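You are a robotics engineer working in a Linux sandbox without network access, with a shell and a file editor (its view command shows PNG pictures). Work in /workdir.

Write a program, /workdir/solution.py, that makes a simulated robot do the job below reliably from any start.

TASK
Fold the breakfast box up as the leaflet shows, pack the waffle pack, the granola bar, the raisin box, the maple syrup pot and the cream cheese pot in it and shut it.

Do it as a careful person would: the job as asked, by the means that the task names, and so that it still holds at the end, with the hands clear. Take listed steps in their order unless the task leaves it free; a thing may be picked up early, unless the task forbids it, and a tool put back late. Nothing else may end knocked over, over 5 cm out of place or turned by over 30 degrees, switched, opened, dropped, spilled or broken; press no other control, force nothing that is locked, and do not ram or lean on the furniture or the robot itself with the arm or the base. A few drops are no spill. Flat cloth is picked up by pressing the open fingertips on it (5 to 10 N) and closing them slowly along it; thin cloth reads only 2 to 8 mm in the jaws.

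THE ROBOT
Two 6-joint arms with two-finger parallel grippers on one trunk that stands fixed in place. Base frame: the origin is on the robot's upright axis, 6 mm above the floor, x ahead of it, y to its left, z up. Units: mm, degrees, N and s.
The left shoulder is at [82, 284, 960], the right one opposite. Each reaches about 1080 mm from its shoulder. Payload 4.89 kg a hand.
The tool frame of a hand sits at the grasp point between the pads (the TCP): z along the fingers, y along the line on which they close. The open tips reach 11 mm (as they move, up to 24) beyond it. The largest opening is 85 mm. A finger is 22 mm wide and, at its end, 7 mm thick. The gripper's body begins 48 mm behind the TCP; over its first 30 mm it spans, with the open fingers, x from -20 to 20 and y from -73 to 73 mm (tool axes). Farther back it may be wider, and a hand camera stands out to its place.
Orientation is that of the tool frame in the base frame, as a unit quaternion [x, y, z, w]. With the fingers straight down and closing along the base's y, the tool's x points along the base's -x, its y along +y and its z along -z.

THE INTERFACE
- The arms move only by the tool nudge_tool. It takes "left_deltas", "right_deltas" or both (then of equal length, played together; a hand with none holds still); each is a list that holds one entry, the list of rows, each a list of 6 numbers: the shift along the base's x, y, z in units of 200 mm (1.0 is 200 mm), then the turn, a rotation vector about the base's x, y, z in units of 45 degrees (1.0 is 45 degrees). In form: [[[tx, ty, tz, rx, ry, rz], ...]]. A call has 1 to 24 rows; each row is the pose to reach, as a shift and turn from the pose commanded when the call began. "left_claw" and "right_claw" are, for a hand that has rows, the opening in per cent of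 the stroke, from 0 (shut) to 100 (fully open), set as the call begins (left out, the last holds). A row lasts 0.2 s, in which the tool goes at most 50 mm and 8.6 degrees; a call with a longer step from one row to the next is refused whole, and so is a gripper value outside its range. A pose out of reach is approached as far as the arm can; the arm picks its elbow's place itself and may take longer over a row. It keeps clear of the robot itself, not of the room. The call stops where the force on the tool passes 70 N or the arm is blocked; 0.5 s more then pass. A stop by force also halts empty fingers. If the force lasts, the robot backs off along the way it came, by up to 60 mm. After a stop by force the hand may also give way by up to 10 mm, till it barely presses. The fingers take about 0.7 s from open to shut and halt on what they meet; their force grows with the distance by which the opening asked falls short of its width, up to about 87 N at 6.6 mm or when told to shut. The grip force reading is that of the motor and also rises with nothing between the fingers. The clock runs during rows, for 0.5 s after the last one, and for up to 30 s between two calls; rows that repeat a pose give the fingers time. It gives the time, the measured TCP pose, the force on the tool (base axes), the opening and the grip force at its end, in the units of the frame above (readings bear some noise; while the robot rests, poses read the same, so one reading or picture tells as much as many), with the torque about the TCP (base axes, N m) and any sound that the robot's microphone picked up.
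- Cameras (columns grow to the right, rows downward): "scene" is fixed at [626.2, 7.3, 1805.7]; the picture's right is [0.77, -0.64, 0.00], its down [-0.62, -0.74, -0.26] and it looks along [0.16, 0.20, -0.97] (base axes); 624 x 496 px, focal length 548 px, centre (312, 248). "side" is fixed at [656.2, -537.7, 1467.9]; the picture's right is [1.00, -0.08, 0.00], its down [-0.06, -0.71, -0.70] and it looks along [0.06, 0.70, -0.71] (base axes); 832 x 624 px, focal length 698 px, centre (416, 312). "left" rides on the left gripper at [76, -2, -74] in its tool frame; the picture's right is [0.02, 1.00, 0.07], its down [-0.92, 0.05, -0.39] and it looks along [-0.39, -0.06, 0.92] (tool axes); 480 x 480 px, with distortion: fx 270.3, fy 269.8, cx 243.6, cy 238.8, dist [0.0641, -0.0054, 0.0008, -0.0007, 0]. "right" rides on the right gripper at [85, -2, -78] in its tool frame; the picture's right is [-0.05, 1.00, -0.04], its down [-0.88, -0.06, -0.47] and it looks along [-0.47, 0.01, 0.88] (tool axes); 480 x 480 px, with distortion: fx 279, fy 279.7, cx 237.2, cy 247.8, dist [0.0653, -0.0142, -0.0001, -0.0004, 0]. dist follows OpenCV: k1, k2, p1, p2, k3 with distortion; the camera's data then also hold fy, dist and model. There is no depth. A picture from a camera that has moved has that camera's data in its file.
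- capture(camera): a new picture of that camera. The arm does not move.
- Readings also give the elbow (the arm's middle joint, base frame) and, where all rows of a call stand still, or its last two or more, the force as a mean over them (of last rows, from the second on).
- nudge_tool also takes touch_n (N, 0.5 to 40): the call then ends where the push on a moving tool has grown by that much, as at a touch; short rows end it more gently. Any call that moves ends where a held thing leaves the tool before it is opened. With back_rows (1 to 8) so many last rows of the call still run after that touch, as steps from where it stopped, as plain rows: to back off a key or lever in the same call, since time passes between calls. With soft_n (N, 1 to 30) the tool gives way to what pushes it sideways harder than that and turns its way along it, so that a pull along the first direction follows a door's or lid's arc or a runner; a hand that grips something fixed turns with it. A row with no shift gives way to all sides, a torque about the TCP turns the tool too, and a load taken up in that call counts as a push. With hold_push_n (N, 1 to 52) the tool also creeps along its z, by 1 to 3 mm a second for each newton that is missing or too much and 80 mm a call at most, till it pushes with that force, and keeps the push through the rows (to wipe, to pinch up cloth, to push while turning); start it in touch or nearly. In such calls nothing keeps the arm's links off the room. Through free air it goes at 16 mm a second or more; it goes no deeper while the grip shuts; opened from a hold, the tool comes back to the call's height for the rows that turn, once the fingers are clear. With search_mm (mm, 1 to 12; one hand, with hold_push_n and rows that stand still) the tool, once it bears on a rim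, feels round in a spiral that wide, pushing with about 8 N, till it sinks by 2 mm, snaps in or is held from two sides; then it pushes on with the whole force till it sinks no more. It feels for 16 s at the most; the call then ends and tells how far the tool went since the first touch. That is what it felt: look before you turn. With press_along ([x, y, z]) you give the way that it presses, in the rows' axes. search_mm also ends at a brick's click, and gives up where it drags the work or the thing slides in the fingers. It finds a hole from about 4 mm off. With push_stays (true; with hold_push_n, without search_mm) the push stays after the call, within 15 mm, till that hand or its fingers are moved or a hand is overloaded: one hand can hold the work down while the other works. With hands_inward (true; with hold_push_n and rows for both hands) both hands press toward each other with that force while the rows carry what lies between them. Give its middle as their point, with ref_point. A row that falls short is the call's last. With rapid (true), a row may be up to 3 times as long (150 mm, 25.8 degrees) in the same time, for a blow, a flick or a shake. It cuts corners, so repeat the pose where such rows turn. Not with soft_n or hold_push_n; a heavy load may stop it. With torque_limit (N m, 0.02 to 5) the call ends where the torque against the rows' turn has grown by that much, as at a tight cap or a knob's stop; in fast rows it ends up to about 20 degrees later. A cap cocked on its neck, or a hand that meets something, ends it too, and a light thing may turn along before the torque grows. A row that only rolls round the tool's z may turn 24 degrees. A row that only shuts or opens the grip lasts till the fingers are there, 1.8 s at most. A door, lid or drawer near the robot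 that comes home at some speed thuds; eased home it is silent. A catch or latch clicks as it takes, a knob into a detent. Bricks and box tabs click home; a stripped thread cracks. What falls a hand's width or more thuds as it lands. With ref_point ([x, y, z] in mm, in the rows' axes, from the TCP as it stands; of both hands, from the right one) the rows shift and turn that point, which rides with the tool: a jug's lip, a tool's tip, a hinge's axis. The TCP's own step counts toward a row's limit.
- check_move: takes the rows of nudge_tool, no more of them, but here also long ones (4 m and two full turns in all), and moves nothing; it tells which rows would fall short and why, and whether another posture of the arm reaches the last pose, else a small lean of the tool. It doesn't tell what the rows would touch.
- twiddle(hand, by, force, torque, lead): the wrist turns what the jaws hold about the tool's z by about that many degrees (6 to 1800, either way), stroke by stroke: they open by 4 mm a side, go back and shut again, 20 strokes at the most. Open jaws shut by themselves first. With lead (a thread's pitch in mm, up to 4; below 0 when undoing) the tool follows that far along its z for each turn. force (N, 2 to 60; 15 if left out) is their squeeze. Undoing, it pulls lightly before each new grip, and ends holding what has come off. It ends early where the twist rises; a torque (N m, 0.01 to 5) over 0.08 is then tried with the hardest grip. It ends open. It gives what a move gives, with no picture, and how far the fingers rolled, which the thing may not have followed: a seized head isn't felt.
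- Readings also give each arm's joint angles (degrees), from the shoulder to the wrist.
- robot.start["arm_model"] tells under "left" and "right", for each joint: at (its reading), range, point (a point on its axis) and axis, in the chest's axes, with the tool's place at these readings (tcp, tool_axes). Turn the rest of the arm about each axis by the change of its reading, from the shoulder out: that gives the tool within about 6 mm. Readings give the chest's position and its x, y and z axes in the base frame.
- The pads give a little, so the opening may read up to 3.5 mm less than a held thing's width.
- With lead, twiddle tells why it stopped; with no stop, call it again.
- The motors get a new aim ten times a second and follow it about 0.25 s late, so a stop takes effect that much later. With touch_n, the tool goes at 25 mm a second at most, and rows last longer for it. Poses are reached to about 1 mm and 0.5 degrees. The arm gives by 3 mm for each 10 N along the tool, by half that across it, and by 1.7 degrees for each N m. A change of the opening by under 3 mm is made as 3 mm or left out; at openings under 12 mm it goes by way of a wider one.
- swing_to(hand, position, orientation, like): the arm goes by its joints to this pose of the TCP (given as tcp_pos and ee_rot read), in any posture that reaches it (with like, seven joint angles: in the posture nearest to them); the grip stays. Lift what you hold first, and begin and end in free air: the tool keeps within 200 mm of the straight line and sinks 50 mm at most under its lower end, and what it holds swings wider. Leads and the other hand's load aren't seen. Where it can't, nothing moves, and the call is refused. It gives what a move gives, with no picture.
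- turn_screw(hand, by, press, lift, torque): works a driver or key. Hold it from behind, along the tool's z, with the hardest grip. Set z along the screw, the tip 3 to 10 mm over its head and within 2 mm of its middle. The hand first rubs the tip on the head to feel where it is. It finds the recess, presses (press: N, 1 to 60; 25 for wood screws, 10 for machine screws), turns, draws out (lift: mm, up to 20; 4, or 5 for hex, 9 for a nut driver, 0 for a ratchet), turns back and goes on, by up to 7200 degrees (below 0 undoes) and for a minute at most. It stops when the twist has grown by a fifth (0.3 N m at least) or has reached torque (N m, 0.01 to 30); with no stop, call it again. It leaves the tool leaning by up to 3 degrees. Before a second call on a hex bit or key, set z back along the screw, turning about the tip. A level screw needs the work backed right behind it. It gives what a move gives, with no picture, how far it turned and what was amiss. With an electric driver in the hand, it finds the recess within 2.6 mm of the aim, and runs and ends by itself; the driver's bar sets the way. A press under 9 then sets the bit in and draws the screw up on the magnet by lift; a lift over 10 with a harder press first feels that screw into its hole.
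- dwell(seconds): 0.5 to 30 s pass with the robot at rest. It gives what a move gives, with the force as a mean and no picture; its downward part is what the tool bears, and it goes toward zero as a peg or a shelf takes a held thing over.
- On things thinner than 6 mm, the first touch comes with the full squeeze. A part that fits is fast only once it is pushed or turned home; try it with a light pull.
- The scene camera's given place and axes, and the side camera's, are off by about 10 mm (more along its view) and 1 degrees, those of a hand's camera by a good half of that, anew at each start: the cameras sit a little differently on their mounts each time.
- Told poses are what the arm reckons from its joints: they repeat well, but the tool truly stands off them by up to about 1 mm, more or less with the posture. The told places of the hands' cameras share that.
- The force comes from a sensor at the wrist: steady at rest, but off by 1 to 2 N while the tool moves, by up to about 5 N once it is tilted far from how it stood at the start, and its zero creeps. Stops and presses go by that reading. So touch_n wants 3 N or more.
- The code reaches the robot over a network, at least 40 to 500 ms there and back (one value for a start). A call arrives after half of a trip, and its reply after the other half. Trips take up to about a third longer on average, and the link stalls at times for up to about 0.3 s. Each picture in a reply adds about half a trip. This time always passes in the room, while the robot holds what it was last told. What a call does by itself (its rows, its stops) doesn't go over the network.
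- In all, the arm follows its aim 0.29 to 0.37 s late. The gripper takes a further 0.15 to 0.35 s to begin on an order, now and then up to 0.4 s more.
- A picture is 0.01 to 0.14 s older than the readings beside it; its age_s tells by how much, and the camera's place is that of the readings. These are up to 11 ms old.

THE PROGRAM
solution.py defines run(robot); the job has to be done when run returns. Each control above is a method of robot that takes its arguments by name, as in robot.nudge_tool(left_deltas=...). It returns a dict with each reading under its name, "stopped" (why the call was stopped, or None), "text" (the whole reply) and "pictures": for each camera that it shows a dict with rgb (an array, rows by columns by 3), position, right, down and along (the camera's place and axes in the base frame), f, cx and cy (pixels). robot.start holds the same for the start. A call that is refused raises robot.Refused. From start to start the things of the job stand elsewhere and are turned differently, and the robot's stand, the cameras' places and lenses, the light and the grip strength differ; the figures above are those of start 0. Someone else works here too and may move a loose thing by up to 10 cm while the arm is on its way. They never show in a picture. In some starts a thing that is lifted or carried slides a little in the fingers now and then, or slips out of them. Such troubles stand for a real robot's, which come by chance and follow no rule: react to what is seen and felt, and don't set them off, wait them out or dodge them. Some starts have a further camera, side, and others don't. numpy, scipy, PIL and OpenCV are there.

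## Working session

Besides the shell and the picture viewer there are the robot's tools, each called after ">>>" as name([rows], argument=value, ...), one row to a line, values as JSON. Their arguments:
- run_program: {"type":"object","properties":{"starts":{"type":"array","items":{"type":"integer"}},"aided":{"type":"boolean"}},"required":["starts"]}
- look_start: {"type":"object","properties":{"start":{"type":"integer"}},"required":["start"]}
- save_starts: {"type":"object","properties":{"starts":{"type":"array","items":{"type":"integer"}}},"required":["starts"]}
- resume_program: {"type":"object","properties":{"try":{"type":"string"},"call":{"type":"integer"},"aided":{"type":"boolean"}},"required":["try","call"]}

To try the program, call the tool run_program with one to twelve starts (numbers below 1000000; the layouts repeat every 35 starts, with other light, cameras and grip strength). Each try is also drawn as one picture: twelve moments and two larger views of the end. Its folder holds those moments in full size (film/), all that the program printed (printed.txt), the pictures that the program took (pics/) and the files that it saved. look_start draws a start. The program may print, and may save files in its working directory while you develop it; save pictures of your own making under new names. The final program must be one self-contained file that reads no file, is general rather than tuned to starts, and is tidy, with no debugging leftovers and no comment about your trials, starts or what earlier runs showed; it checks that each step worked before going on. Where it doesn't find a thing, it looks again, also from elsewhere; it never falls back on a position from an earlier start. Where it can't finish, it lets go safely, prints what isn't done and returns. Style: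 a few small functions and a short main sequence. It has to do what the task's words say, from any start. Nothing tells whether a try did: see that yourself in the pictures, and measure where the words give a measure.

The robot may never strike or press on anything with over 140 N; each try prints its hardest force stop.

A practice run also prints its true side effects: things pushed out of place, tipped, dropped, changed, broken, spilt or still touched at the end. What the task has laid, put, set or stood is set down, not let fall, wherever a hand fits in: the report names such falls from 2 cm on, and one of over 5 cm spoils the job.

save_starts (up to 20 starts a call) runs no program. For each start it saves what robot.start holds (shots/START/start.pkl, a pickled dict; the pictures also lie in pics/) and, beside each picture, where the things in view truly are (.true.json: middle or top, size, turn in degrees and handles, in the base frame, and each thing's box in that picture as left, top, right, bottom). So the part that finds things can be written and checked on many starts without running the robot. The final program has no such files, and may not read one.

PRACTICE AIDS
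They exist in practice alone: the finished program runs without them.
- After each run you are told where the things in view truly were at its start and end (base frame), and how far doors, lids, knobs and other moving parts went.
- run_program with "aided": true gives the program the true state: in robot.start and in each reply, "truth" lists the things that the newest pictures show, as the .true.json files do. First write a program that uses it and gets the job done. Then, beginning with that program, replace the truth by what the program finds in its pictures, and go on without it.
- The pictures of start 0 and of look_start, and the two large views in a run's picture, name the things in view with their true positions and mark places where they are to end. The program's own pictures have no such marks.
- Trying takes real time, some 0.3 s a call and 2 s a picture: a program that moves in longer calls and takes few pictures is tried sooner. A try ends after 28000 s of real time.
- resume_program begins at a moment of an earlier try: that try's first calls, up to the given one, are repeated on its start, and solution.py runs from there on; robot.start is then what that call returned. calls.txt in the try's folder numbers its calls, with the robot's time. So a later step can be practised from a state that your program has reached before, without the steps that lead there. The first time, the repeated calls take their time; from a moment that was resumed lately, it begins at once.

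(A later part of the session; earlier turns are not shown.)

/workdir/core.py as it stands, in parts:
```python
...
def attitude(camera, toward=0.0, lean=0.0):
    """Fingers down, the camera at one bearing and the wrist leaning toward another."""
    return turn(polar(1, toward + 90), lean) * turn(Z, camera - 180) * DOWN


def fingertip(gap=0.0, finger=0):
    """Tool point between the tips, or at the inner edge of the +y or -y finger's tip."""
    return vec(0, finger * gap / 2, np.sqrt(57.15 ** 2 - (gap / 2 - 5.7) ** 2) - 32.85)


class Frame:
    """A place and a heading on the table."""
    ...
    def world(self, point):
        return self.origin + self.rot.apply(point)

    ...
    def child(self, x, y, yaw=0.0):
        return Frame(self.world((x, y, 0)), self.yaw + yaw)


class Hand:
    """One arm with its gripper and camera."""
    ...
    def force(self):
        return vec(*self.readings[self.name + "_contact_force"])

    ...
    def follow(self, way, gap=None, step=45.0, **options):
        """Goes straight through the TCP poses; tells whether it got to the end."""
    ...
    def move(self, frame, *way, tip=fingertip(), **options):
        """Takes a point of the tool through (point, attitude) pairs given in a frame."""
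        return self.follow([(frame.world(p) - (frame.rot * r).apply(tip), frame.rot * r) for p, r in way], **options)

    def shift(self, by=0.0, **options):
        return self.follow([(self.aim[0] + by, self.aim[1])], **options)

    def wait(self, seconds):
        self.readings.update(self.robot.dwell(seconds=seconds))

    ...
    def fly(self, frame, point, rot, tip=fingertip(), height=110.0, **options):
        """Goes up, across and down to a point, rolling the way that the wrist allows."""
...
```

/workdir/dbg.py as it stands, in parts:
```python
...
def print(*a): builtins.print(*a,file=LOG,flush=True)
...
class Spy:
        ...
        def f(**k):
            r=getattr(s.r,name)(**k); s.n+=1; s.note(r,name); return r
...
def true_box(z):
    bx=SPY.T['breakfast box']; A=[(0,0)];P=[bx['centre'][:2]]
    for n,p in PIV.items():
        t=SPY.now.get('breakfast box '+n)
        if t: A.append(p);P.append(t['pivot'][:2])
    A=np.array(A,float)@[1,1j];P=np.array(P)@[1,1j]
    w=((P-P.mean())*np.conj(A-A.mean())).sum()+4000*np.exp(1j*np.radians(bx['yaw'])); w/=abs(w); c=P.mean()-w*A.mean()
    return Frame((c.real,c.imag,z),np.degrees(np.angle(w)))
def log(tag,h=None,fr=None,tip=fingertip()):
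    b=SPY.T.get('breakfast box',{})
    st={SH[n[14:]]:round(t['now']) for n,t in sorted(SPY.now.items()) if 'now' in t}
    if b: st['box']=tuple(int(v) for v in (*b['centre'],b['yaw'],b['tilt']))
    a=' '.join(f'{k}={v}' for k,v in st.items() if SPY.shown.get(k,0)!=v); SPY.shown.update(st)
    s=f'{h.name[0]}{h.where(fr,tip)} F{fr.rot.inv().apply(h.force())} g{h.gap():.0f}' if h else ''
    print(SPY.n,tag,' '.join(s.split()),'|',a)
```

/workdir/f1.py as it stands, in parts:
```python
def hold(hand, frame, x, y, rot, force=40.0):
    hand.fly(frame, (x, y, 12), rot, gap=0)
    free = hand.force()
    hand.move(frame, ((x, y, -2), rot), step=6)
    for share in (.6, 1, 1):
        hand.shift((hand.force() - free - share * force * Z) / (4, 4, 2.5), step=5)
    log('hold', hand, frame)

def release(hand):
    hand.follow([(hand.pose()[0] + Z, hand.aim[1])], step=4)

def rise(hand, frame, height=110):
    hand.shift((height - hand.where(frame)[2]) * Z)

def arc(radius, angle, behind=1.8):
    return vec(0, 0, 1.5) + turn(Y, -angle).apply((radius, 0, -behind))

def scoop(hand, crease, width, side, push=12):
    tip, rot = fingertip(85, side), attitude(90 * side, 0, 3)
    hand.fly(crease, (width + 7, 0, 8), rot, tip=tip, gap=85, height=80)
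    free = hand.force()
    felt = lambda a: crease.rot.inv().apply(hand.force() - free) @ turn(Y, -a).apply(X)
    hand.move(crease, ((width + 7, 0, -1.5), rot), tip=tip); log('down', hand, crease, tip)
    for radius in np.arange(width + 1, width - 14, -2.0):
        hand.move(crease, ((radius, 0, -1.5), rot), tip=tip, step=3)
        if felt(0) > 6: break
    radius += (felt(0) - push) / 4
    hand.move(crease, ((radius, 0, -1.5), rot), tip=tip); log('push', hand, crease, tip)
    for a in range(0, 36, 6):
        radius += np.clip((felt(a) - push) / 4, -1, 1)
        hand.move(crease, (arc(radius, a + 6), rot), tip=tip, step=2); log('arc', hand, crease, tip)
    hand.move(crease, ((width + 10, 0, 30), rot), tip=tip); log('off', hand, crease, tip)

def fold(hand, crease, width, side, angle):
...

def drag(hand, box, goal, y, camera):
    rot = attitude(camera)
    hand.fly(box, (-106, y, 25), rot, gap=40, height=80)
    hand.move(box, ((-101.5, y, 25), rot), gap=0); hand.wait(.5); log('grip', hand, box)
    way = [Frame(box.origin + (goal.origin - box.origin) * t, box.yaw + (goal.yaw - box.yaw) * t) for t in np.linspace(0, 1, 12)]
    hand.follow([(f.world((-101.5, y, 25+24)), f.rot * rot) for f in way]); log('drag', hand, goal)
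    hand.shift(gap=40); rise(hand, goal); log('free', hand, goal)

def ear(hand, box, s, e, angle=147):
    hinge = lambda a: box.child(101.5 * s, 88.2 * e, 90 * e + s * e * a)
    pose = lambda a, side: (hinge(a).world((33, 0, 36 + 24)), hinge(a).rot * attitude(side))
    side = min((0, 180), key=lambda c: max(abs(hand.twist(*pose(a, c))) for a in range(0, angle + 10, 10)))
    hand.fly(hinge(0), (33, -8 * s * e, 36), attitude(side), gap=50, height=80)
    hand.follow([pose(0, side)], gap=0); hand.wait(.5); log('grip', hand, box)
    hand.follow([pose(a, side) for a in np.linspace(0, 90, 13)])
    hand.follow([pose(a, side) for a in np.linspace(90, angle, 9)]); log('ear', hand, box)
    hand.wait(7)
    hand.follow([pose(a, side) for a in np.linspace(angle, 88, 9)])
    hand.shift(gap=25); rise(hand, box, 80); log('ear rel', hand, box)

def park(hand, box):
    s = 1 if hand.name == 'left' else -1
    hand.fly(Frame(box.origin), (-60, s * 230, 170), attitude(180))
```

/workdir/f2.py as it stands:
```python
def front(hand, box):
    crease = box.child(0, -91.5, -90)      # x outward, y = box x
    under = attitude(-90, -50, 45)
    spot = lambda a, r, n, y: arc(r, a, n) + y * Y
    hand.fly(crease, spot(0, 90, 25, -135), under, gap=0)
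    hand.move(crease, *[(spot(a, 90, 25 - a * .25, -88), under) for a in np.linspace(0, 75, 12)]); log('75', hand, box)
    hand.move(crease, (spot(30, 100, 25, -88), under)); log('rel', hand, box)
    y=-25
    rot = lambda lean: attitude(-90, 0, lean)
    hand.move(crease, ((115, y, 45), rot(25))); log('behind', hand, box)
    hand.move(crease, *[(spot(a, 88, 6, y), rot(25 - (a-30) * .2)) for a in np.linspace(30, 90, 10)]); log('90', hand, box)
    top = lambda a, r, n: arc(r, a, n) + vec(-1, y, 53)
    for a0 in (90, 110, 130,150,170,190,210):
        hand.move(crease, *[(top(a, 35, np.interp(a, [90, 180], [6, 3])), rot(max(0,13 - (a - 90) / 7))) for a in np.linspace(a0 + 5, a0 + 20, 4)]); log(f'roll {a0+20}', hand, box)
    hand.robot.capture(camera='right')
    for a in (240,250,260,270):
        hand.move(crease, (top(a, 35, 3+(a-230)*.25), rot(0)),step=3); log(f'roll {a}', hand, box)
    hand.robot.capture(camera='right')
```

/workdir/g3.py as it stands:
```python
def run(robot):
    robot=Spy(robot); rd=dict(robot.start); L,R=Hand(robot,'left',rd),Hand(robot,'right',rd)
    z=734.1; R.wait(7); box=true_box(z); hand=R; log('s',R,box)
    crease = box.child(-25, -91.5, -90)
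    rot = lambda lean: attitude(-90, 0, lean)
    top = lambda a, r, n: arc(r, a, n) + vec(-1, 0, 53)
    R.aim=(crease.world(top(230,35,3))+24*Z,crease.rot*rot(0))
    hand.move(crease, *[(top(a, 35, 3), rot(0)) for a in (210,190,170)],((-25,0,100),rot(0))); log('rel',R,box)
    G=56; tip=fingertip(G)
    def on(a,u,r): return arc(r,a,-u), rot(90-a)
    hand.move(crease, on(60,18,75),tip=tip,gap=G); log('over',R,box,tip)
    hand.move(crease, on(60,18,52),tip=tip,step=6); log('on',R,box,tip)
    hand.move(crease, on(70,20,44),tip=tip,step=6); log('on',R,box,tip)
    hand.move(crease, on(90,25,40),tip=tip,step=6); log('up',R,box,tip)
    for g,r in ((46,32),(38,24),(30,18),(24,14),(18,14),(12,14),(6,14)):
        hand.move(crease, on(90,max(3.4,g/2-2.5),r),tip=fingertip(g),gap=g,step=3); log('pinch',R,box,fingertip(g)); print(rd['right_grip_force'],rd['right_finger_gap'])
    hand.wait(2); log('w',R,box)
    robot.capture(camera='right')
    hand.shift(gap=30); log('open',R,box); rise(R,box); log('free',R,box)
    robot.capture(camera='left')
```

>>> resume_program(try="020_start0", call=126, aided=true)

```text
start 0: the program ran to its end; ended at 310 s after 18 calls; force stops 1, the hardest at 79 N; side effects: bb box is still touched; bb box front is still touched; bb box roll is still touched; bb box inner is still touched; picture: runs/021_start0/film.png
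truly, at the start (base frame, mm): breakfast box middle [710.0, 246.0, 736.0], turned 6.0 degrees; waffle pack middle [809.0, -193.0, 744.0], turned 14.0 degrees; breakfast box inside top [709.0, 248.0, 737.0], turned 6.0 degrees; granola bar middle [861.0, -39.0, 743.0], turned 70.0 degrees; raisin box middle [667.0, -111.0, 744.0], turned 52.0 degrees; maple syrup pot middle [768.0, -60.0, 743.0], turned -18.0 degrees; cream cheese pot middle [1035.0, 48.0, 743.0], turned -37.0 degrees; breakfast box back wall middle [698.0, 364.0, 736.0], turned to -0.0 degrees (shut 90.0, open 0.0); breakfast box lid middle [687.0, 477.0, 736.0], turned to 0.0 degrees (shut 90.0, open 0.0); breakfast box left back ear middle [571.0, 351.0, 736.0], turned to 0.0 degrees (shut 90.0, open 0.0); breakfast box left lid wing middle [570.0, 469.0, 736.0], turned to 0.0 degrees (shut 90.0, open 0.0); breakfast box right back ear middle [826.0, 376.0, 736.0], turned to 0.0 degrees (shut 90.0, open 0.0); breakfast box right lid wing middle [804.0, 491.0, 736.0], turned to 0.0 degrees (shut 90.0, open 0.0); breakfast box left side middle [582.0, 234.0, 736.0], turned to 0.0 degrees (shut 90.0, open 0.0); breakfast box lid flap middle [677.0, 585.0, 736.0], turned to 0.0 degrees (shut 90.0, open 0.0); breakfast box right side middle [837.0, 259.0, 736.0], turned to 0.0 degrees (shut 90.0, open 0.0)
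truly, at the end (base frame, mm): breakfast box middle [642.0, 248.0, 749.0], turned 3.0 degrees; waffle pack middle [809.0, -193.0, 744.0], turned 14.0 degrees; breakfast box inside top [642.0, 250.0, 750.0], turned 3.0 degrees; granola bar middle [861.0, -39.0, 743.0], turned 70.0 degrees; raisin box middle [667.0, -111.0, 744.0], turned 52.0 degrees; maple syrup pot middle [768.0, -60.0, 743.0], turned -18.0 degrees; cream cheese pot middle [1035.0, 48.0, 743.0], turned -37.0 degrees; breakfast box inner wall middle [647.0, 162.0, 823.0], turned to 84.0 degrees (shut 90.0, open 0.0); breakfast box wall top middle [648.0, 137.0, 814.0], turned to 17.5 degrees (shut 90.0, open 0.0); breakfast box front wall middle [647.0, 147.0, 787.0], turned to 59.2 degrees (shut 90.0, open 0.0); breakfast box left front ear middle [574.0, 160.0, 788.0], turned to 87.8 degrees (shut 90.0, open 0.0); breakfast box right back ear middle [709.0, 345.0, 763.0], turned to 86.7 degrees (shut 90.0, open 0.0); breakfast box back wall middle [635.0, 365.0, 736.0], turned to 7.3 degrees (shut 90.0, open 0.0); breakfast box right side middle [743.0, 258.0, 776.0], turned to 89.3 degrees (shut 90.0, open 0.0); breakfast box right front ear middle [719.0, 167.0, 788.0], turned to 87.4 degrees (shut 90.0, open 0.0); breakfast box left back ear middle [565.0, 337.0, 763.0], turned to 86.8 degrees (shut 90.0, open 0.0)
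truly, parts that move: breakfast box back wall turns from 90 (shut) to 0 (open) degrees: -0 at the start, -0 to 8.3 on the way, 7.3 at the end; breakfast box lid turns from 90 (shut) to 0 (open) degrees: 0 at the start, 0 to 0 on the way, -0 at the end; breakfast box left back ear turns from 90 (shut) to 0 (open) degrees: 0 at the start, -24.4 to 147.4 on the way, 86.8 at the end; breakfast box left lid wing turns from 90 (shut) to 0 (open) degrees: 0 at the start, 0 to 0 on the way, 0 at the end; breakfast box right back ear turns from 90 (shut) to 0 (open) degrees: 0 at the start, -41.3 to 147 on the way, 86.7 at the end; breakfast box right lid wing turns from 90 (shut) to 0 (open) degrees: 0 at the start, 0 to 0 on the way, 0 at the end; breakfast box left side turns from 90 (shut) to 0 (open) degrees: 0 at the start, 0 to 151.4 on the way, 90.2 at the end; breakfast box lid flap turns from 90 (shut) to 0 (open) degrees: 0 at the start, 0 to 0 on the way, 0 at the end
```

```bash
cd /workdir && ./lg; ./lp 2 2 1
```

```text
1 s r[-24.7 -62.8 35.1] F[0.4 4.1 9.3] g0 | FW=90 IW=44 lbe=87 lfe=90 LS=90 rbe=87 RS=90 WT=98 box=(641, 246, 736, 3, 0)
2 rel r[-25.1 -66.5 99.4] F[0.3 0.4 0. ] g0 | FW=52 IW=23 lfe=88 WT=58
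3 over r[ -24.6 -113.3 75.9] F[ 1.3 0.5 -0.6] g56 | 
4 on r[ -25. -101.9 55.5] F[1.7 0.3 0.1] g56 | FW=50 IW=24 lfe=87 rfe=87
5 on r[-24.7 -88.2 49.9] F[ 1.6 -1.2 -0.1] g56 | FW=62 IW=23 lfe=88 rfe=88
6 up r[-24.6 -67.2 41.6] F[ 2.6 -1.4 0.2] g56 | FW=88 lfe=90 rfe=90 WT=56
7 pinch r[-24.6 -72.3 40.2] F[-2.9 -4.7 13.1] g51 | FW=85 IW=80 lfe=89 rfe=89 WT=6
54.4 51.4
8 pinch r[-24.6 -75.9 38.4] F[-3.8 -5.1 24.2] g51 | FW=81 IW=84
81.8 51.1
9 pinch r[-24.5 -81.1 36.5] F[-7.2 -9. 31. ] g51 | FW=76 WT=12
82.2 51.1
10 pinch r[-24.5 -84.6 35. ] F[ -8.1 -12.8 37.6] g51 | FW=72 rfe=88 WT=16
82.4 51.1
11 pinch r[-24.3 -88.7 33.1] F[ -7.1 -16. 36.6] g51 | FW=67 lfe=88 WT=21
82.6 51.1
12 pinch r[-24.1 -92.1 31.3] F[ -8. -16.5 32.1] g51 | FW=63 IW=83 WT=26
82.7 51.1
13 pinch r[-24. -92.3 31.2] F[ -6.4 -17.1 32.7] g51 | FW=62 box=(641, 247, 736, 3, 0)
82.5 51.1
14 w r[-24.1 -92.6 31.1] F[ -6.7 -16.8 30.8] g51 | WT=27
16 open r[-24. -92.3 31.3] F[ 0.7 -1.8 1.9] g51 | IW=84 WT=26
   ! 17 stops so far: 1, the hardest at 79 N stopped in row 2 (left hand): the force on the tool passed its limit at 79 N (the readings are from after the stop); the commanded pose is now the measured one
17 free r[-23.4 -85.4 61.7] F[ 0.2 -0.5 -1. ] g51 | BW=8 FW=59 rfe=87 RS=89 WT=18 box=(642, 248, 750, 3, 9)
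```

```bash
cd /workdir && python3 - <<'E'
s=open('g3.py').read()
a=s.index("    G=56"); b=s.index("    hand.wait(2)")
s=s[:a]+'''    G=44; tip=fingertip(G)
    def on(a,u,r): return arc(r,a,-u), rot(90-a)
    hand.move(crease, on(53,16,80),tip=tip,gap=G); log('over',R,box,tip)
    hand.move(crease, on(53,16,62),tip=tip,step=6); log('on',R,box,tip)
    hand.move(crease, on(60,16,48),tip=tip,step=6); log('on',R,box,tip)
    hand.move(crease, on(75,20,45),on(90,20,42),tip=tip,step=6); log('up',R,box,tip)
    for g,r in ((38,32),(33,24),(29,16),(24,14),(18,14),(12,14),(6,14)):
        hand.move(crease, on(90,max(3.4,g/2-2),r),tip=fingertip(g),gap=g,step=3); log('pinch',R,box,fingertip(g)); print(rd['right_grip_force'],rd['right_finger_gap'])
'''+s[b:].replace("gap=30","gap=60")
open('g3.py','w').write(s)
E
cat core.py dbg.py f1.py f2.py g3.py > solution.py
```

```text
(no output)
```

>>> resume_program(try="020_start0", call=126, aided=true)

```text
start 0: the program ran to its end; ended at 313 s after 18 calls; force stops 0; side effects: bb box is still touched; picture: runs/022_start0/film.png
truly, at the start (base frame, mm): breakfast box middle [710.0, 246.0, 736.0], turned 6.0 degrees; waffle pack middle [809.0, -193.0, 744.0], turned 14.0 degrees; breakfast box inside top [709.0, 248.0, 737.0], turned 6.0 degrees; granola bar middle [861.0, -39.0, 743.0], turned 70.0 degrees; raisin box middle [667.0, -111.0, 744.0], turned 52.0 degrees; maple syrup pot middle [768.0, -60.0, 743.0], turned -18.0 degrees; cream cheese pot middle [1035.0, 48.0, 743.0], turned -37.0 degrees; breakfast box back wall middle [698.0, 364.0, 736.0], turned to -0.0 degrees (shut 90.0, open 0.0); breakfast box lid middle [687.0, 477.0, 736.0], turned to 0.0 degrees (shut 90.0, open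 0.0); breakfast box left back ear middle [571.0, 351.0, 736.0], turned to 0.0 degrees (shut 90.0, open 0.0); breakfast box left lid wing middle [570.0, 469.0, 736.0], turned to 0.0 degrees (shut 90.0, open 0.0); breakfast box right back ear middle [826.0, 376.0, 736.0], turned to 0.0 degrees (shut 90.0, open 0.0); breakfast box right lid wing middle [804.0, 491.0, 736.0], turned to 0.0 degrees (shut 90.0, open 0.0); breakfast box left side middle [582.0, 234.0, 736.0], turned to 0.0 degrees (shut 90.0, open 0.0); breakfast box lid flap middle [677.0, 585.0, 736.0], turned to 0.0 degrees (shut 90.0, open 0.0); breakfast box right side middle [837.0, 259.0, 736.0], turned to 0.0 degrees (shut 90.0, open 0.0)
truly, at the end (base frame, mm): breakfast box middle [641.0, 246.0, 736.0], turned 3.0 degrees; waffle pack middle [809.0, -193.0, 744.0], turned 14.0 degrees; breakfast box inside top [641.0, 247.0, 737.0], turned 3.0 degrees; granola bar middle [861.0, -39.0, 743.0], turned 70.0 degrees; raisin box middle [667.0, -111.0, 744.0], turned 52.0 degrees; maple syrup pot middle [768.0, -60.0, 743.0], turned -18.0 degrees; cream cheese pot middle [1035.0, 48.0, 743.0], turned -37.0 degrees; breakfast box wall top middle [646.0, 157.0, 790.0], turned to 69.7 degrees (shut 90.0, open 0.0); breakfast box right back ear middle [709.0, 339.0, 762.0], turned to 86.7 degrees (shut 90.0, open 0.0); breakfast box back wall middle [635.0, 364.0, 736.0], turned to 0.0 degrees (shut 90.0, open 0.0); breakfast box right side middle [742.0, 251.0, 762.0], turned to 90.0 degrees (shut 90.0, open 0.0); breakfast box inner wall middle [645.0, 162.0, 765.0], turned to 108.1 degrees (shut 90.0, open 0.0); breakfast box left back ear middle [564.0, 332.0, 762.0], turned to 86.8 degrees (shut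 90.0, open 0.0); breakfast box front wall middle [646.0, 154.0, 762.0], turned to 89.8 degrees (shut 90.0, open 0.0); breakfast box left front ear middle [574.0, 154.0, 762.0], turned to 89.6 degrees (shut 90.0, open 0.0); breakfast box left side middle [540.0, 241.0, 762.0], turned to 90.0 degrees (shut 90.0, open 0.0)
truly, parts that move: breakfast box back wall turns from 90 (shut) to 0 (open) degrees: -0 at the start, -0 to -0 on the way, 0 at the end; breakfast box lid turns from 90 (shut) to 0 (open) degrees: 0 at the start, 0 to 0 on the way, 0 at the end; breakfast box left back ear turns from 90 (shut) to 0 (open) degrees: 0 at the start, 0 to 87 on the way, 86.8 at the end; breakfast box left lid wing turns from 90 (shut) to 0 (open) degrees: 0 at the start, 0 to 0 on the way, 0 at the end; breakfast box right back ear turns from 90 (shut) to 0 (open) degrees: 0 at the start, 0 to 86.9 on the way, 86.7 at the end; breakfast box right lid wing turns from 90 (shut) to 0 (open) degrees: 0 at the start, 0 to 0 on the way, 0 at the end; breakfast box left side turns from 90 (shut) to 0 (open) degrees: 0 at the start, 0 to 90.2 on the way, 90 at the end; breakfast box lid flap turns from 90 (shut) to 0 (open) degrees: 0 at the start, 0 to 0 on the way, 0 at the end
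```

```bash
cd /workdir && ./lg; ./lp 2 2 1
```

```text
1 s r[-24.7 -62.8 35.1] F[0.4 4.1 9.3] g0 | FW=90 IW=44 lbe=87 lfe=90 LS=90 rbe=87 RS=90 WT=98 box=(641, 246, 736, 3, 0)
2 rel r[-25.1 -66.5 99.4] F[0.3 0.4 0. ] g0 | FW=52 IW=23 lfe=88 WT=58
3 over r[ -24.8 -126.9 75.7] F[ 1.6 0.6 -0.6] g45 | 
4 on r[ -25.2 -116.1 61.2] F[ 2.1 -0.4 0.4] g45 | rfe=87 WT=61
5 on r[ -25. -102.2 51.7] F[ 1.2 -0.5 1. ] g45 | FW=58 IW=28 rfe=88 WT=76
6 up r[-24.8 -71.5 44. ] F[-0.4 -1.4 2.4] g45 | FW=89 IW=29 lfe=90 rfe=90 WT=81
7 pinch r[-25. -74.1 34.3] F[-0.5 0.3 2.6] g38 | FW=90 IW=32 WT=92
0.4 38.5
   ! 8 stopped in row 3 (right hand): the held thing left the tool; the commanded pose is now the measured one
8 pinch r[-24.4 -76.9 29.4] F[-0.6 0.9 3.7] g33 | IW=39 WT=97
0.1 32.9
9 pinch r[-23.9 -78. 19.8] F[0.8 1.2 6.4] g29 | IW=51 WT=98 box=(641, 247, 736, 3, 0)
1.8 29.0
10 pinch r[-24.1 -81.2 18.5] F[1.5 0.5 8.9] g23 | IW=61 WT=97
9.5 23.1
11 pinch r[-24.3 -82.3 18.7] F[2.5 4.7 9.1] g22 | FW=89 IW=66 WT=94
33.6 21.7
12 pinch r[-24.3 -83.9 18.9] F[1.8 7.3 4.2] g20 | IW=77 WT=87 box=(641, 246, 736, 3, 0)
65.8 19.6
13 pinch r[-24.4 -84.7 19. ] F[1.1 5.6 7.4] g19 | IW=79 WT=86 box=(641, 245, 736, 3, 0)
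63.1 19.2
14 w r[-24.5 -85.8 19.3] F[0.7 4.7 6.5] g18 | IW=84 WT=83
16 open r[-24.7 -88.2 20.8] F[1.1 0.8 0.7] g60 | FW=90 IW=108 WT=70 box=(641, 246, 736, 3, 0)
17 free r[-25.1 -88.5 105.3] F[ 0.8 0.4 -0.2] g60 | 
```

```bash
cd /workdir
python3 - <<'E'
s=open('g3.py').read()
a=s.index("    for g,r in")
s=s[:a]+'''    hand.move(crease, on(90,20,28),tip=tip,step=4); log('dn',R,box,tip)
    release(L); rise(L,box)
    for g,r in ((36,20),(30,9)):
        hand.move(crease, on(90,g/2-2,r),tip=fingertip(g),gap=g,step=3); log('pinch',R,box,fingertip(g)); print(rd['right_grip_force'],rd['right_finger_gap'])
    hand.move(crease, on(90,3.4,10),gap=0,step=3); log('pinch',R,box); print(rd['right_grip_force'],rd['right_finger_gap'])
    hand.wait(2); log('w',R,box); print(rd['right_grip_force'],rd['right_finger_gap'])
    hand.shift(gap=40); log('open',R,box); rise(R,box,75); log('free',R,box)
    hand.move(crease, on(90,5,65),gap=0)
    for zz in (54,48,42,36):
        hand.move(crease, on(90,5,zz),step=3); log('top',R,box)
    hand.wait(3); log('top',R,box)
    rise(R,box); log('free',R,box)
    robot.capture(camera='left')
'''
open('g3.py','w').write(s)
E
cat core.py dbg.py f1.py f2.py g3.py > solution.py
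```

```text
(no output)
```

>>> resume_program(try="020_start0", call=126, aided=true)

```text
start 0: the program ran to its end; ended at 323 s after 23 calls; force stops 0; side effects: none; picture: runs/023_start0/film.png
truly, at the start (base frame, mm): breakfast box middle [710.0, 246.0, 736.0], turned 6.0 degrees; waffle pack middle [809.0, -193.0, 744.0], turned 14.0 degrees; breakfast box inside top [709.0, 248.0, 737.0], turned 6.0 degrees; granola bar middle [861.0, -39.0, 743.0], turned 70.0 degrees; raisin box middle [667.0, -111.0, 744.0], turned 52.0 degrees; maple syrup pot middle [768.0, -60.0, 743.0], turned -18.0 degrees; cream cheese pot middle [1035.0, 48.0, 743.0], turned -37.0 degrees; breakfast box back wall middle [698.0, 364.0, 736.0], turned to -0.0 degrees (shut 90.0, open 0.0); breakfast box lid middle [687.0, 477.0, 736.0], turned to 0.0 degrees (shut 90.0, open 0.0); breakfast box left back ear middle [571.0, 351.0, 736.0], turned to 0.0 degrees (shut 90.0, open 0.0); breakfast box left lid wing middle [570.0, 469.0, 736.0], turned to 0.0 degrees (shut 90.0, open 0.0); breakfast box right back ear middle [826.0, 376.0, 736.0], turned to 0.0 degrees (shut 90.0, open 0.0); breakfast box right lid wing middle [804.0, 491.0, 736.0], turned to 0.0 degrees (shut 90.0, open 0.0); breakfast box left side middle [582.0, 234.0, 736.0], turned to 0.0 degrees (shut 90.0, open 0.0); breakfast box lid flap middle [677.0, 585.0, 736.0], turned to 0.0 degrees (shut 90.0, open 0.0); breakfast box right side middle [837.0, 259.0, 736.0], turned to 0.0 degrees (shut 90.0, open 0.0)
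truly, at the end (base frame, mm): breakfast box middle [641.0, 247.0, 736.0], turned 3.0 degrees; waffle pack middle [809.0, -193.0, 744.0], turned 14.0 degrees; breakfast box inside top [641.0, 249.0, 737.0], turned 3.0 degrees; granola bar middle [861.0, -39.0, 743.0], turned 70.0 degrees; raisin box middle [667.0, -111.0, 744.0], turned 52.0 degrees; maple syrup pot middle [768.0, -60.0, 743.0], turned -18.0 degrees; cream cheese pot middle [1035.0, 48.0, 743.0], turned -37.0 degrees; breakfast box wall top middle [646.0, 159.0, 788.0], turned to 94.0 degrees (shut 90.0, open 0.0); breakfast box front wall middle [646.0, 155.0, 762.0], turned to 89.5 degrees (shut 90.0, open 0.0); breakfast box inner wall middle [646.0, 162.0, 762.0], turned to 85.2 degrees (shut 90.0, open 0.0); breakfast box left front ear middle [574.0, 155.0, 762.0], turned to 89.6 degrees (shut 90.0, open 0.0); breakfast box right back ear middle [708.0, 341.0, 762.0], turned to 86.4 degrees (shut 90.0, open 0.0); breakfast box right side middle [742.0, 253.0, 762.0], turned to 90.0 degrees (shut 90.0, open 0.0); breakfast box left back ear middle [564.0, 333.0, 762.0], turned to 86.5 degrees (shut 90.0, open 0.0); breakfast box back wall middle [634.0, 365.0, 736.0], turned to -0.1 degrees (shut 90.0, open 0.0); breakfast box left side middle [540.0, 241.0, 762.0], turned to 90.0 degrees (shut 90.0, open 0.0)
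truly, parts that move: breakfast box back wall turns from 90 (shut) to 0 (open) degrees: -0 at the start, -0.1 to -0 on the way, -0.1 at the end; breakfast box lid turns from 90 (shut) to 0 (open) degrees: 0 at the start, 0 to 0 on the way, 0 at the end; breakfast box left back ear turns from 90 (shut) to 0 (open) degrees: 0 at the start, 0 to 87 on the way, 86.5 at the end; breakfast box left lid wing turns from 90 (shut) to 0 (open) degrees: 0 at the start, 0 to 0 on the way, 0 at the end; breakfast box right back ear turns from 90 (shut) to 0 (open) degrees: 0 at the start, 0 to 86.9 on the way, 86.4 at the end; breakfast box right lid wing turns from 90 (shut) to 0 (open) degrees: 0 at the start, 0 to 0 on the way, 0 at the end; breakfast box left side turns from 90 (shut) to 0 (open) degrees: 0 at the start, 0 to 90.2 on the way, 90 at the end; breakfast box lid flap turns from 90 (shut) to 0 (open) degrees: 0 at the start, 0 to 0 on the way, 0 at the end
```

```bash
cd /workdir && ./lg; ./lp 1 1 1
```

```text
1 s r[-24.7 -62.8 35.1] F[0.4 4.1 9.3] g0 | FW=90 IW=44 lbe=87 lfe=90 LS=90 rbe=87 RS=90 WT=98 box=(641, 246, 736, 3, 0)
2 rel r[-25.1 -66.5 99.4] F[0.3 0.4 0. ] g0 | FW=52 IW=23 lfe=88 WT=58
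3 over r[ -24.5 -127.2 75.4] F[ 1.7 0.5 -0.6] g45 | 
4 on r[ -25.2 -116.1 61.2] F[ 2.3 -0.2 0.5] g45 | rfe=87 WT=61
5 on r[ -25.1 -102.2 51.2] F[ 1.4 -0.5 1.1] g45 | FW=58 IW=28 rfe=88 WT=77
6 up r[-24.8 -71.8 43.8] F[ 0. -1.1 0.4] g45 | FW=89 IW=29 lfe=90 rfe=90 WT=81
7 dn r[-24.8 -71.6 30.5] F[0.3 0.1 2.7] g45 | FW=90 IW=32 WT=92
10 pinch r[-24.3 -74.5 22.7] F[0.4 2. 5.1] g35 | IW=44 WT=97 box=(641, 249, 736, 3, 0)
0.7 34.6
11 pinch r[-24.5 -77.2 12.3] F[0.2 2.3 4.6] g30 | IW=57 WT=98 box=(641, 248, 736, 3, 0)
1.4 30.1
12 pinch r[-24.4 -87.2 12.7] F[0.6 0.5 4.5] g9 | IW=110 lbe=86 rbe=86 WT=70 box=(641, 248, 737, 3, 1)
86.6 9.1
13 w r[-24.4 -87.3 12.7] F[2. 0.7 4.8] g9 | box=(641, 247, 736, 3, 0)
86.3 9.1
14 open r[-24.6 -87.2 12.7] F[0.3 0.3 0.1] g41 | IW=102 WT=76
15 free r[-25.3 -88.1 73.8] F[ 0.9 0.4 -0.4] g41 | 
   ! 17 heard: click, click
17 top r[-25.1 -86.5 57. ] F[-0.4 0.2 3.8] g0 | IW=99 WT=80
18 top r[-25.1 -86.1 56.6] F[-2.3 0.2 13.6] g0 | IW=98 WT=82
19 top r[-25.3 -85. 55.6] F[-4.1 -0.2 22.2] g0 | IW=91 WT=88
20 top r[-25.3 -84.8 55.1] F[-7.2 -2.6 33.5] g0 | IW=85 WT=94
21 top r[-25.2 -84.8 55.1] F[-6.7 -2.4 34. ] g0 | 
22 free r[-25. -86.8 92.2] F[0.7 0.5 0.1] g0 | 
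```

```bash
cd /workdir
cp g3.py g3_pinch.py
python3 - <<'E'
s=open('f1.py').read()
a=s.index("def drag("); b=s.index("def ear(")
s=s[:a]+'''def drag(hand, box, goal, x, y, camera):
    rot = attitude(camera)
    hand.fly(box, (x, y, 25), rot, gap=40, height=80)
    hand.shift(gap=0); hand.wait(.5); log('grip', hand, box)
    way = [Frame(box.origin + (goal.origin - box.origin) * t, box.yaw + (goal.yaw - box.yaw) * t) for t in np.linspace(0, 1, 12)]
    hand.follow([(f.world((x, y, 25+24)), f.rot * rot) for f in way]); log('drag', hand, goal)
    hand.shift(gap=40); rise(hand, goal); log('free', hand, goal)

'''+s[b:]
s=s.replace("step=2); log('arc', hand, crease, tip)","step=2)\n        if a in (6,24): log('arc', hand, crease, tip)")
open('f1.py','w').write(s)
E
cat > g3.py <<'E'
def run(robot):
    robot=Spy(robot); rd=dict(robot.start); L,R=Hand(robot,'left',rd),Hand(robot,'right',rd)
    z=734.1; R.wait(.5); box=true_box(z); park(L,box)
    drag(R,box,Frame((640,110,z),3),0,-88,180); box=true_box(z)
    hold(R,box,0,195,attitude(180,-110,25))
    fold(L,box.child(97,255,0),45.5,1,170); box=true_box(z)
    fold(L,box.child(-97,255,180),45.5,-1,170); box=true_box(z)
    fold(L,box.child(0,317.8,90),44.4,1,170)
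    release(R); park(R,box); rise(L,box,200)
    robot.capture(camera='side')
E
cat core.py dbg.py f1.py f2.py g3.py > solution.py
```

```text
(no output)
```

>>> resume_program(try="023_start0", call=148, aided=true)

```text
start 0: the program ran to its end; ended at 479 s after 87 calls; force stops 0; side effects: none; picture: runs/024_start0/film.png
truly, at the start (base frame, mm): breakfast box middle [710.0, 246.0, 736.0], turned 6.0 degrees; waffle pack middle [809.0, -193.0, 744.0], turned 14.0 degrees; breakfast box inside top [709.0, 248.0, 737.0], turned 6.0 degrees; granola bar middle [861.0, -39.0, 743.0], turned 70.0 degrees; raisin box middle [667.0, -111.0, 744.0], turned 52.0 degrees; maple syrup pot middle [768.0, -60.0, 743.0], turned -18.0 degrees; cream cheese pot middle [1035.0, 48.0, 743.0], turned -37.0 degrees; breakfast box back wall middle [698.0, 364.0, 736.0], turned to -0.0 degrees (shut 90.0, open 0.0); breakfast box lid middle [687.0, 477.0, 736.0], turned to 0.0 degrees (shut 90.0, open 0.0); breakfast box left back ear middle [571.0, 351.0, 736.0], turned to 0.0 degrees (shut 90.0, open 0.0); breakfast box left lid wing middle [570.0, 469.0, 736.0], turned to 0.0 degrees (shut 90.0, open 0.0); breakfast box right back ear middle [826.0, 376.0, 736.0], turned to 0.0 degrees (shut 90.0, open 0.0); breakfast box right lid wing middle [804.0, 491.0, 736.0], turned to 0.0 degrees (shut 90.0, open 0.0); breakfast box left side middle [582.0, 234.0, 736.0], turned to 0.0 degrees (shut 90.0, open 0.0); breakfast box lid flap middle [677.0, 585.0, 736.0], turned to 0.0 degrees (shut 90.0, open 0.0); breakfast box right side middle [837.0, 259.0, 736.0], turned to 0.0 degrees (shut 90.0, open 0.0)
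truly, at the end (base frame, mm): breakfast box middle [641.0, 110.0, 736.0], turned 3.0 degrees; waffle pack middle [809.0, -193.0, 744.0], turned 14.0 degrees; breakfast box inside top [641.0, 112.0, 737.0], turned 3.0 degrees; granola bar middle [861.0, -39.0, 743.0], turned 70.0 degrees; raisin box middle [667.0, -111.0, 744.0], turned 52.0 degrees; maple syrup pot middle [768.0, -60.0, 743.0], turned -18.0 degrees; cream cheese pot middle [1035.0, 48.0, 743.0], turned -37.0 degrees; breakfast box lid flap middle [623.0, 422.0, 757.0], turned to 102.3 degrees (shut 90.0, open 0.0); breakfast box wall top middle [646.0, 21.0, 789.0], turned to 92.3 degrees (shut 90.0, open 0.0); breakfast box front wall middle [646.0, 18.0, 762.0], turned to 89.5 degrees (shut 90.0, open 0.0); breakfast box inner wall middle [646.0, 25.0, 762.0], turned to 86.9 degrees (shut 90.0, open 0.0); breakfast box left lid wing middle [535.0, 339.0, 756.0], turned to 102.9 degrees (shut 90.0, open 0.0); breakfast box right lid wing middle [719.0, 350.0, 756.0], turned to 102.8 degrees (shut 90.0, open 0.0); breakfast box lid middle [627.0, 341.0, 736.0], turned to 0.0 degrees (shut 90.0, open 0.0); breakfast box right front ear middle [718.0, 26.0, 762.0], turned to 89.6 degrees (shut 90.0, open 0.0); breakfast box left side middle [540.0, 104.0, 762.0], turned to 90.0 degrees (shut 90.0, open 0.0)
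truly, parts that move: breakfast box back wall turns from 90 (shut) to 0 (open) degrees: -0 at the start, -0.1 to -0 on the way, -0.1 at the end; breakfast box lid turns from 90 (shut) to 0 (open) degrees: 0 at the start, 0 to 0.1 on the way, 0 at the end; breakfast box left back ear turns from 90 (shut) to 0 (open) degrees: 0 at the start, 0 to 87 on the way, 86.5 at the end; breakfast box left lid wing turns from 90 (shut) to 0 (open) degrees: 0 at the start, -0.4 to 171.2 on the way, 102.9 at the end; breakfast box right back ear turns from 90 (shut) to 0 (open) degrees: 0 at the start, 0 to 86.9 on the way, 86.4 at the end; breakfast box right lid wing turns from 90 (shut) to 0 (open) degrees: 0 at the start, 0 to 171 on the way, 102.8 at the end; breakfast box left side turns from 90 (shut) to 0 (open) degrees: 0 at the start, 0 to 90.2 on the way, 90 at the end; breakfast box lid flap turns from 90 (shut) to 0 (open) degrees: 0 at the start, 0 to 172 on the way, 102.3 at the end
```

```bash
cd /workdir && ./lg; ./lp 1 1 1
```

```text
5 grip r[ -0.2 -88.3 25.2] F[-0.1 0.1 1.4] g9 | FW=90 IW=87 lbe=86 lfe=90 LS=90 rbe=86 rfe=90 RS=90 WT=94 box=(641, 247, 736, 3, 0)
6 drag r[ 0.3 -88. 25.3] F[0.5 0.8 0.3] g9 | box=(640, 110, 736, 3, 0)
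8 free r[ -0. -88.1 110.5] F[0.5 0.4 0.5] g40 | WT=92
13 hold r[ -0.2 195.1 4.6] F[-0.2 -1.7 36.7] g0 | 
15 down l[51.9 -0.2 0.2] F[-0.2 -0.3 2.8] g85 | 
19 push l[44.7 -0. 0.6] F[10.7 -0. -0.7] g85 | rw=1
21 arc l[43.5 0. 9. ] F[11.4 -0.1 -2.8] g85 | rw=12
24 arc l[38.2 0.1 22.1] F[12.4 -0. 0. ] g86 | rw=30 box=(641, 110, 736, 3, 0)
26 off l[54.7 -0.6 30.5] F[ 0.3 -0. -0.7] g85 | rw=12
29 dwell l[-33.8 -0.4 7.6] F[1.9 1.4 3.1] g85 | rw=170
31 dwell l[-33.9 -0.3 7.5] F[1.8 1.5 3. ] g85 | rw=171
33 dwell l[-34. -0.3 7.4] F[1.7 1.3 2.9] g85 | 
35 dwell l[-34. -0.3 7.4] F[1.7 1.1 3. ] g85 | 
36 rel l[16. -0.2 73.3] F[ 0.1 -0.4 -0.1] g85 | rw=103
38 down l[53.6 0.1 -1. ] F[-0.4 0. -0.2] g85 | 
43 push l[44.4 -0.1 -0.8] F[ 9.9 -1.3 0.3] g85 | 
45 arc l[43.5 0.2 6.9] F[13.5 -1.6 -2.1] g86 | lw=10
48 arc l[39.4 -0. 19.3] F[12.8 -3.9 -0.1] g86 | lw=26
50 off l[56.7 0.2 30.3] F[-0.4 0.2 -0.3] g85 | lw=11
53 dwell l[-33.4 0.5 7.4] F[1.4 1. 3.1] g85 | lw=171
55 dwell l[-33.5 0.4 7.4] F[1.2 0.8 3. ] g85 | 
57 dwell l[-33.5 0.4 7.3] F[1.3 1. 2.8] g85 | 
59 dwell l[-33.5 0.4 7.4] F[0.9 0.7 2.9] g85 | 
60 rel l[17.6 0.6 72.9] F[-0.4 0.3 -0.8] g85 | lw=103
62 down l[51.4 1. 0.1] F[-0.8 0.2 2.2] g85 | 
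66 push l[44.1 0.1 0.1] F[11.3 0.9 1.2] g85 | 
68 arc l[43.1 0.2 8.8] F[ 9.4 -0.7 -1.7] g85 | flap=11
71 arc l[38.5 0.3 21.1] F[11.6 -0.6 1. ] g85 | flap=28
73 off l[53.3 0.7 30.4] F[-0. -0.3 -0.7] g85 | flap=12
76 dwell l[-29.1 -1. 3.6] F[16.7 -1.2 8.5] g85 | flap=172
78 dwell l[-29.1 -1. 3.6] F[16.3 -1.4 8.3] g85 | 
80 dwell l[-29. -1.1 5.2] F[17.1 -0.8 0.9] g85 | flap=171
82 dwell l[-29. -0.8 6.6] F[16.3 -2.7 0.2] g85 | flap=168
83 rel l[15.7 0.5 72.1] F[-0.3 0. -0.6] g85 | flap=102
```

View /workdir/v/a.png

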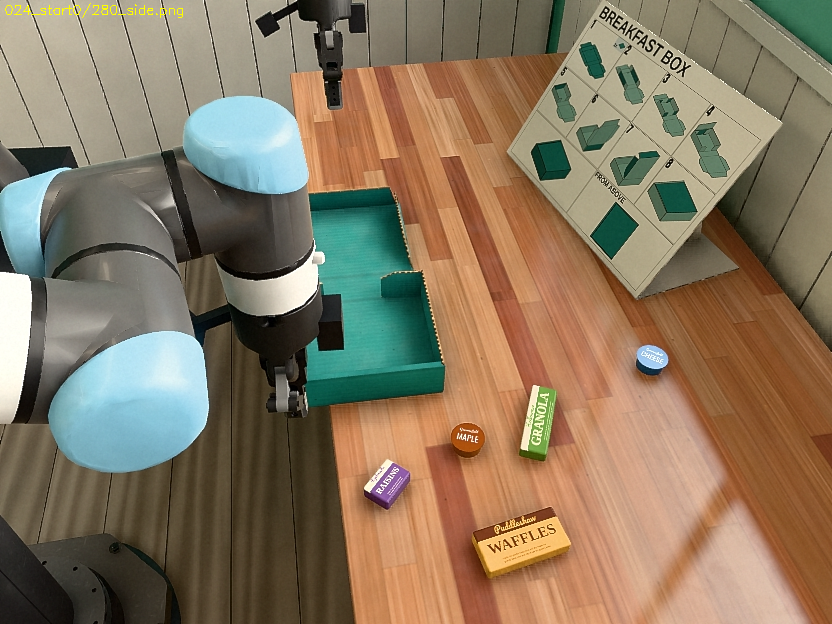

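```bash
cd /workdir
cat > g3.py <<'E'
def run(robot):
    robot=Spy(robot); rd=dict(robot.start); L,R=Hand(robot,'left',rd),Hand(robot,'right',rd)
    z=734.1; R.wait(.5); box=true_box(z); hand=L
    hold(R,box,0,10,attitude(180,-100,20))
    crease = box.child(0, 91.5, 90)
    under = attitude(90, 50, 45)
    spot = lambda a, r, n, y: arc(r, a, n) + y * Y
    hand.fly(crease, spot(0, 90, 25, 135), under, gap=0)
    hand.move(crease, *[(spot(a, 90, 25 - a * .25, 86), under) for a in np.linspace(0, 75, 12)]); log('75', hand, box)
    hand.move(crease, (spot(30, 100, 25, 86), under)); log('rel', hand, box)
    rot = lambda lean: attitude(90, 0, lean)
    hand.move(crease, *[(spot(a, 90, 25 - a * .25, 86), under) for a in np.linspace(30, 75, 6)],(spot(92,90,9,70),under)); log('90', hand, box)
    hand.wait(7); log('w',hand,box)
    hand.move(crease, (spot(50, 100, 25, 86), under),(spot(50,100,25,150),under)); log('rel', hand, box)
    release(R); 
    R.fly(box,(0,-100,30),attitude(180,-90,35)); log('back',R,box)
    robot.capture(camera='side')
    # shut
    hand.move(crease, (spot(50,190,25,150),under),(spot(50,190,25,80),under),*[(spot(a, 190, np.interp(a,[50,70],[25,9]), 80), under) for a in np.linspace(55, 90, 6)]); log('90', hand, box)
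    lid = lambda a, r, n: arc(r, 90+a, n) + 53.1*Z
    hand.move(crease,(lid(0,145,6),rot(40))); log('mid',hand,box)
    for a0 in (0,20,40,50,60,70,75,80,85):
        a1=a0+(20 if a0<40 else 10 if a0<70 else 5)
        hand.move(crease,*[(lid(a,145,np.interp(a,[0,90],[6,1.5])),rot(40-a*.44)) for a in np.linspace(a0,a1,5)[1:]]); log(f'lid {a1}',hand,box); print('   R',box.rot.inv().apply(R.force()))
        if a1==70: robot.capture(camera='side')
    for zz in (52,48):
        hand.move(crease,((-145,0,zz),rot(0)),step=2); log('press',hand,box)
    hand.wait(8); log('w',hand,box)
    rise(hand,box,200); log('free',hand,box); park(R,box); hand.wait(5); log('end')
    robot.capture(camera='side')
E
cat core.py dbg.py f1.py f2.py g3.py > solution.py
```

```text
(no output)
```

>>> resume_program(try="024_start0", call=234, aided=true)

```text
start 0: the program ran to its end; ended at 553 s after 34 calls; force stops 0; side effects: none; picture: runs/025_start0/film.png
truly, at the start (base frame, mm): breakfast box middle [710.0, 246.0, 736.0], turned 6.0 degrees; waffle pack middle [809.0, -193.0, 744.0], turned 14.0 degrees; breakfast box inside top [709.0, 248.0, 737.0], turned 6.0 degrees; granola bar middle [861.0, -39.0, 743.0], turned 70.0 degrees; raisin box middle [667.0, -111.0, 744.0], turned 52.0 degrees; maple syrup pot middle [768.0, -60.0, 743.0], turned -18.0 degrees; cream cheese pot middle [1035.0, 48.0, 743.0], turned -37.0 degrees; breakfast box back wall middle [698.0, 364.0, 736.0], turned to -0.0 degrees (shut 90.0, open 0.0); breakfast box lid middle [687.0, 477.0, 736.0], turned to 0.0 degrees (shut 90.0, open 0.0); breakfast box left back ear middle [571.0, 351.0, 736.0], turned to 0.0 degrees (shut 90.0, open 0.0); breakfast box left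 lid wing middle [570.0, 469.0, 736.0], turned to 0.0 degrees (shut 90.0, open 0.0); breakfast box right back ear middle [826.0, 376.0, 736.0], turned to 0.0 degrees (shut 90.0, open 0.0); breakfast box right lid wing middle [804.0, 491.0, 736.0], turned to 0.0 degrees (shut 90.0, open 0.0); breakfast box left side middle [582.0, 234.0, 736.0], turned to 0.0 degrees (shut 90.0, open 0.0); breakfast box lid flap middle [677.0, 585.0, 736.0], turned to 0.0 degrees (shut 90.0, open 0.0); breakfast box right side middle [837.0, 259.0, 736.0], turned to 0.0 degrees (shut 90.0, open 0.0)
truly, at the end (base frame, mm): breakfast box middle [642.0, 110.0, 736.0], turned 2.0 degrees; waffle pack middle [809.0, -193.0, 744.0], turned 14.0 degrees; breakfast box inside top [642.0, 112.0, 737.0], turned 2.0 degrees; granola bar middle [861.0, -39.0, 743.0], turned 70.0 degrees; raisin box middle [667.0, -111.0, 744.0], turned 52.0 degrees; maple syrup pot middle [768.0, -60.0, 743.0], turned -18.0 degrees; cream cheese pot middle [1035.0, 48.0, 743.0], turned -37.0 degrees; breakfast box wall top middle [645.0, 21.0, 789.0], turned to 92.3 degrees (shut 90.0, open 0.0); breakfast box inner wall middle [645.0, 25.0, 762.0], turned to 86.9 degrees (shut 90.0, open 0.0); breakfast box front wall middle [646.0, 18.0, 762.0], turned to 89.5 degrees (shut 90.0, open 0.0); breakfast box left front ear middle [573.0, 19.0, 762.0], turned to 89.6 degrees (shut 90.0, open 0.0); breakfast box left side middle [540.0, 106.0, 762.0], turned to 90.0 degrees (shut 90.0, open 0.0); breakfast box right side middle [743.0, 114.0, 762.0], turned to 89.9 degrees (shut 90.0, open 0.0); breakfast box left back ear middle [566.0, 197.0, 762.0], turned to 87.0 degrees (shut 90.0, open 0.0); breakfast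 box right back ear middle [710.0, 203.0, 762.0], turned to 86.9 degrees (shut 90.0, open 0.0); breakfast box back wall middle [637.0, 223.0, 752.0], turned to 37.0 degrees (shut 90.0, open 0.0)
truly, parts that move: breakfast box back wall turns from 90 (shut) to 0 (open) degrees: -0 at the start, -0.1 to 89.4 on the way, 37 at the end; breakfast box lid turns from 90 (shut) to 0 (open) degrees: 0 at the start, -0.5 to 7.2 on the way, -0.5 at the end; breakfast box left back ear turns from 90 (shut) to 0 (open) degrees: 0 at the start, 0 to 89.6 on the way, 87 at the end; breakfast box left lid wing turns from 90 (shut) to 0 (open) degrees: 0 at the start, -0.4 to 171.2 on the way, 103 at the end; breakfast box right back ear turns from 90 (shut) to 0 (open) degrees: 0 at the start, 0 to 86.9 on the way, 86.9 at the end; breakfast box right lid wing turns from 90 (shut) to 0 (open) degrees: 0 at the start, 0 to 171 on the way, 102.6 at the end; breakfast box left side turns from 90 (shut) to 0 (open) degrees: 0 at the start, 0 to 90 on the way, 90 at the end; breakfast box lid flap turns from 90 (shut) to 0 (open) degrees: 0 at the start, 0 to 172 on the way, 102.2 at the end
```

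```bash
cd /workdir && ./lg; ./lp 3 3 .7
```

```text
6 hold r[-0.9 9.9 3.6] F[-1.5 -0.5 38.3] g0 | FW=90 IW=87 lbe=86 lfe=90 LS=90 rbe=86 RS=90 WT=92 box=(641, 110, 736, 3, 0)
8 75 l[-86.6 120.9 88.6] F[ 0.5 1.4 -1. ] g0 | BW=75 lbe=89 lw=103 LID=7 box=(642, 110, 736, 3, 0)
9 rel l[-87. 190. 32.5] F[-0. -0.7 -0.6] g0 | BW=30 lbe=87 LID=0
10 90 l[-71. 97.3 94.2] F[-1.3 1.1 -1.1] g0 | BW=89 lbe=90 LID=6
11 w l[-71. 97.3 94.2] F[-1.3 0.6 -0.4] g0 | 
12 rel l[-150.5 174.8 64.1] F[ 0.1 -0.5 -0.4] g0 | BW=37 lbe=87
14 back r[ -0.5 -100.8 29.7] F[ 1.3 -0.1 -0.4] g0 | LID=0
   ! 16 left hand out of reach, approached as far as the arm can: row 1 (row 1: the arm would meet the robot's body; short by 28.0 mm and 0.0 degrees)
16 90 l[-150.1 176. 65.7] F[-0.4 -0.3 -0.9] g0 | 
17 mid l[ -0.3 98. 200.2] F[-0.8 -0.3 -0.7] g0 | flap=102 box=(642, 110, 736, 2, 0)
18 lid 20 l[ -0.3 46.9 192.6] F[ 0. 0.1 -0.3] g0 | rw=103
   R [ 1.2  0.  -0.4]
19 lid 40 l[ -0.4 1.3 167.9] F[ 0.2 -0.1 -0.1] g0 | rbe=87
   R [ 1.2  0.2 -0.6]
20 lid 50 l[ -0.5 -17.2 150.5] F[ 0.1 0.1 -0.3] g0 | 
   R [ 1.4  0.2 -0.5]
21 lid 60 l[ -0.5 -32.2 129.2] F[ 0.3 0.3 -0.3] g0 | 
   R [ 1.3  0.3 -0.6]
22 lid 70 l[ -0.2 -43.5 106.5] F[ 0.3 0.3 -0.5] g0 | 
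   R [ 1.   0.2 -0.6]
24 lid 75 l[ -0.5 -47.9 94. ] F[ 0.9 0.5 -0.2] g0 | 
   R [ 1.2  0.2 -0.3]
25 lid 80 l[ -0.7 -51. 81.9] F[ 0.8 -0. -0.5] g0 | 
   R [ 0.9  0.2 -0.4]
26 lid 85 l[ -0.9 -52.6 68.4] F[ 0.5 0.1 -0.6] g0 | 
   R [ 1.2  0.  -0.5]
27 lid 90 l[ 0.5 -53. 59.9] F[-0.5 4. 9.6] g0 | 
   R [ 2.7 -4.4 -9.6]
28 press l[ 0.4 -53.6 57.4] F[-0.7 5.8 11.5] g0 | 
29 press l[ 0.9 -53.4 54.3] F[-1.2 7.5 14.5] g0 | 
30 w l[ 0.9 -53.4 54.2] F[-1.2 7.4 14.5] g0 | 
31 free l[ -0.6 -53.5 193.7] F[ 0.4 -0. -1. ] g0 | 
33 end  | 
```

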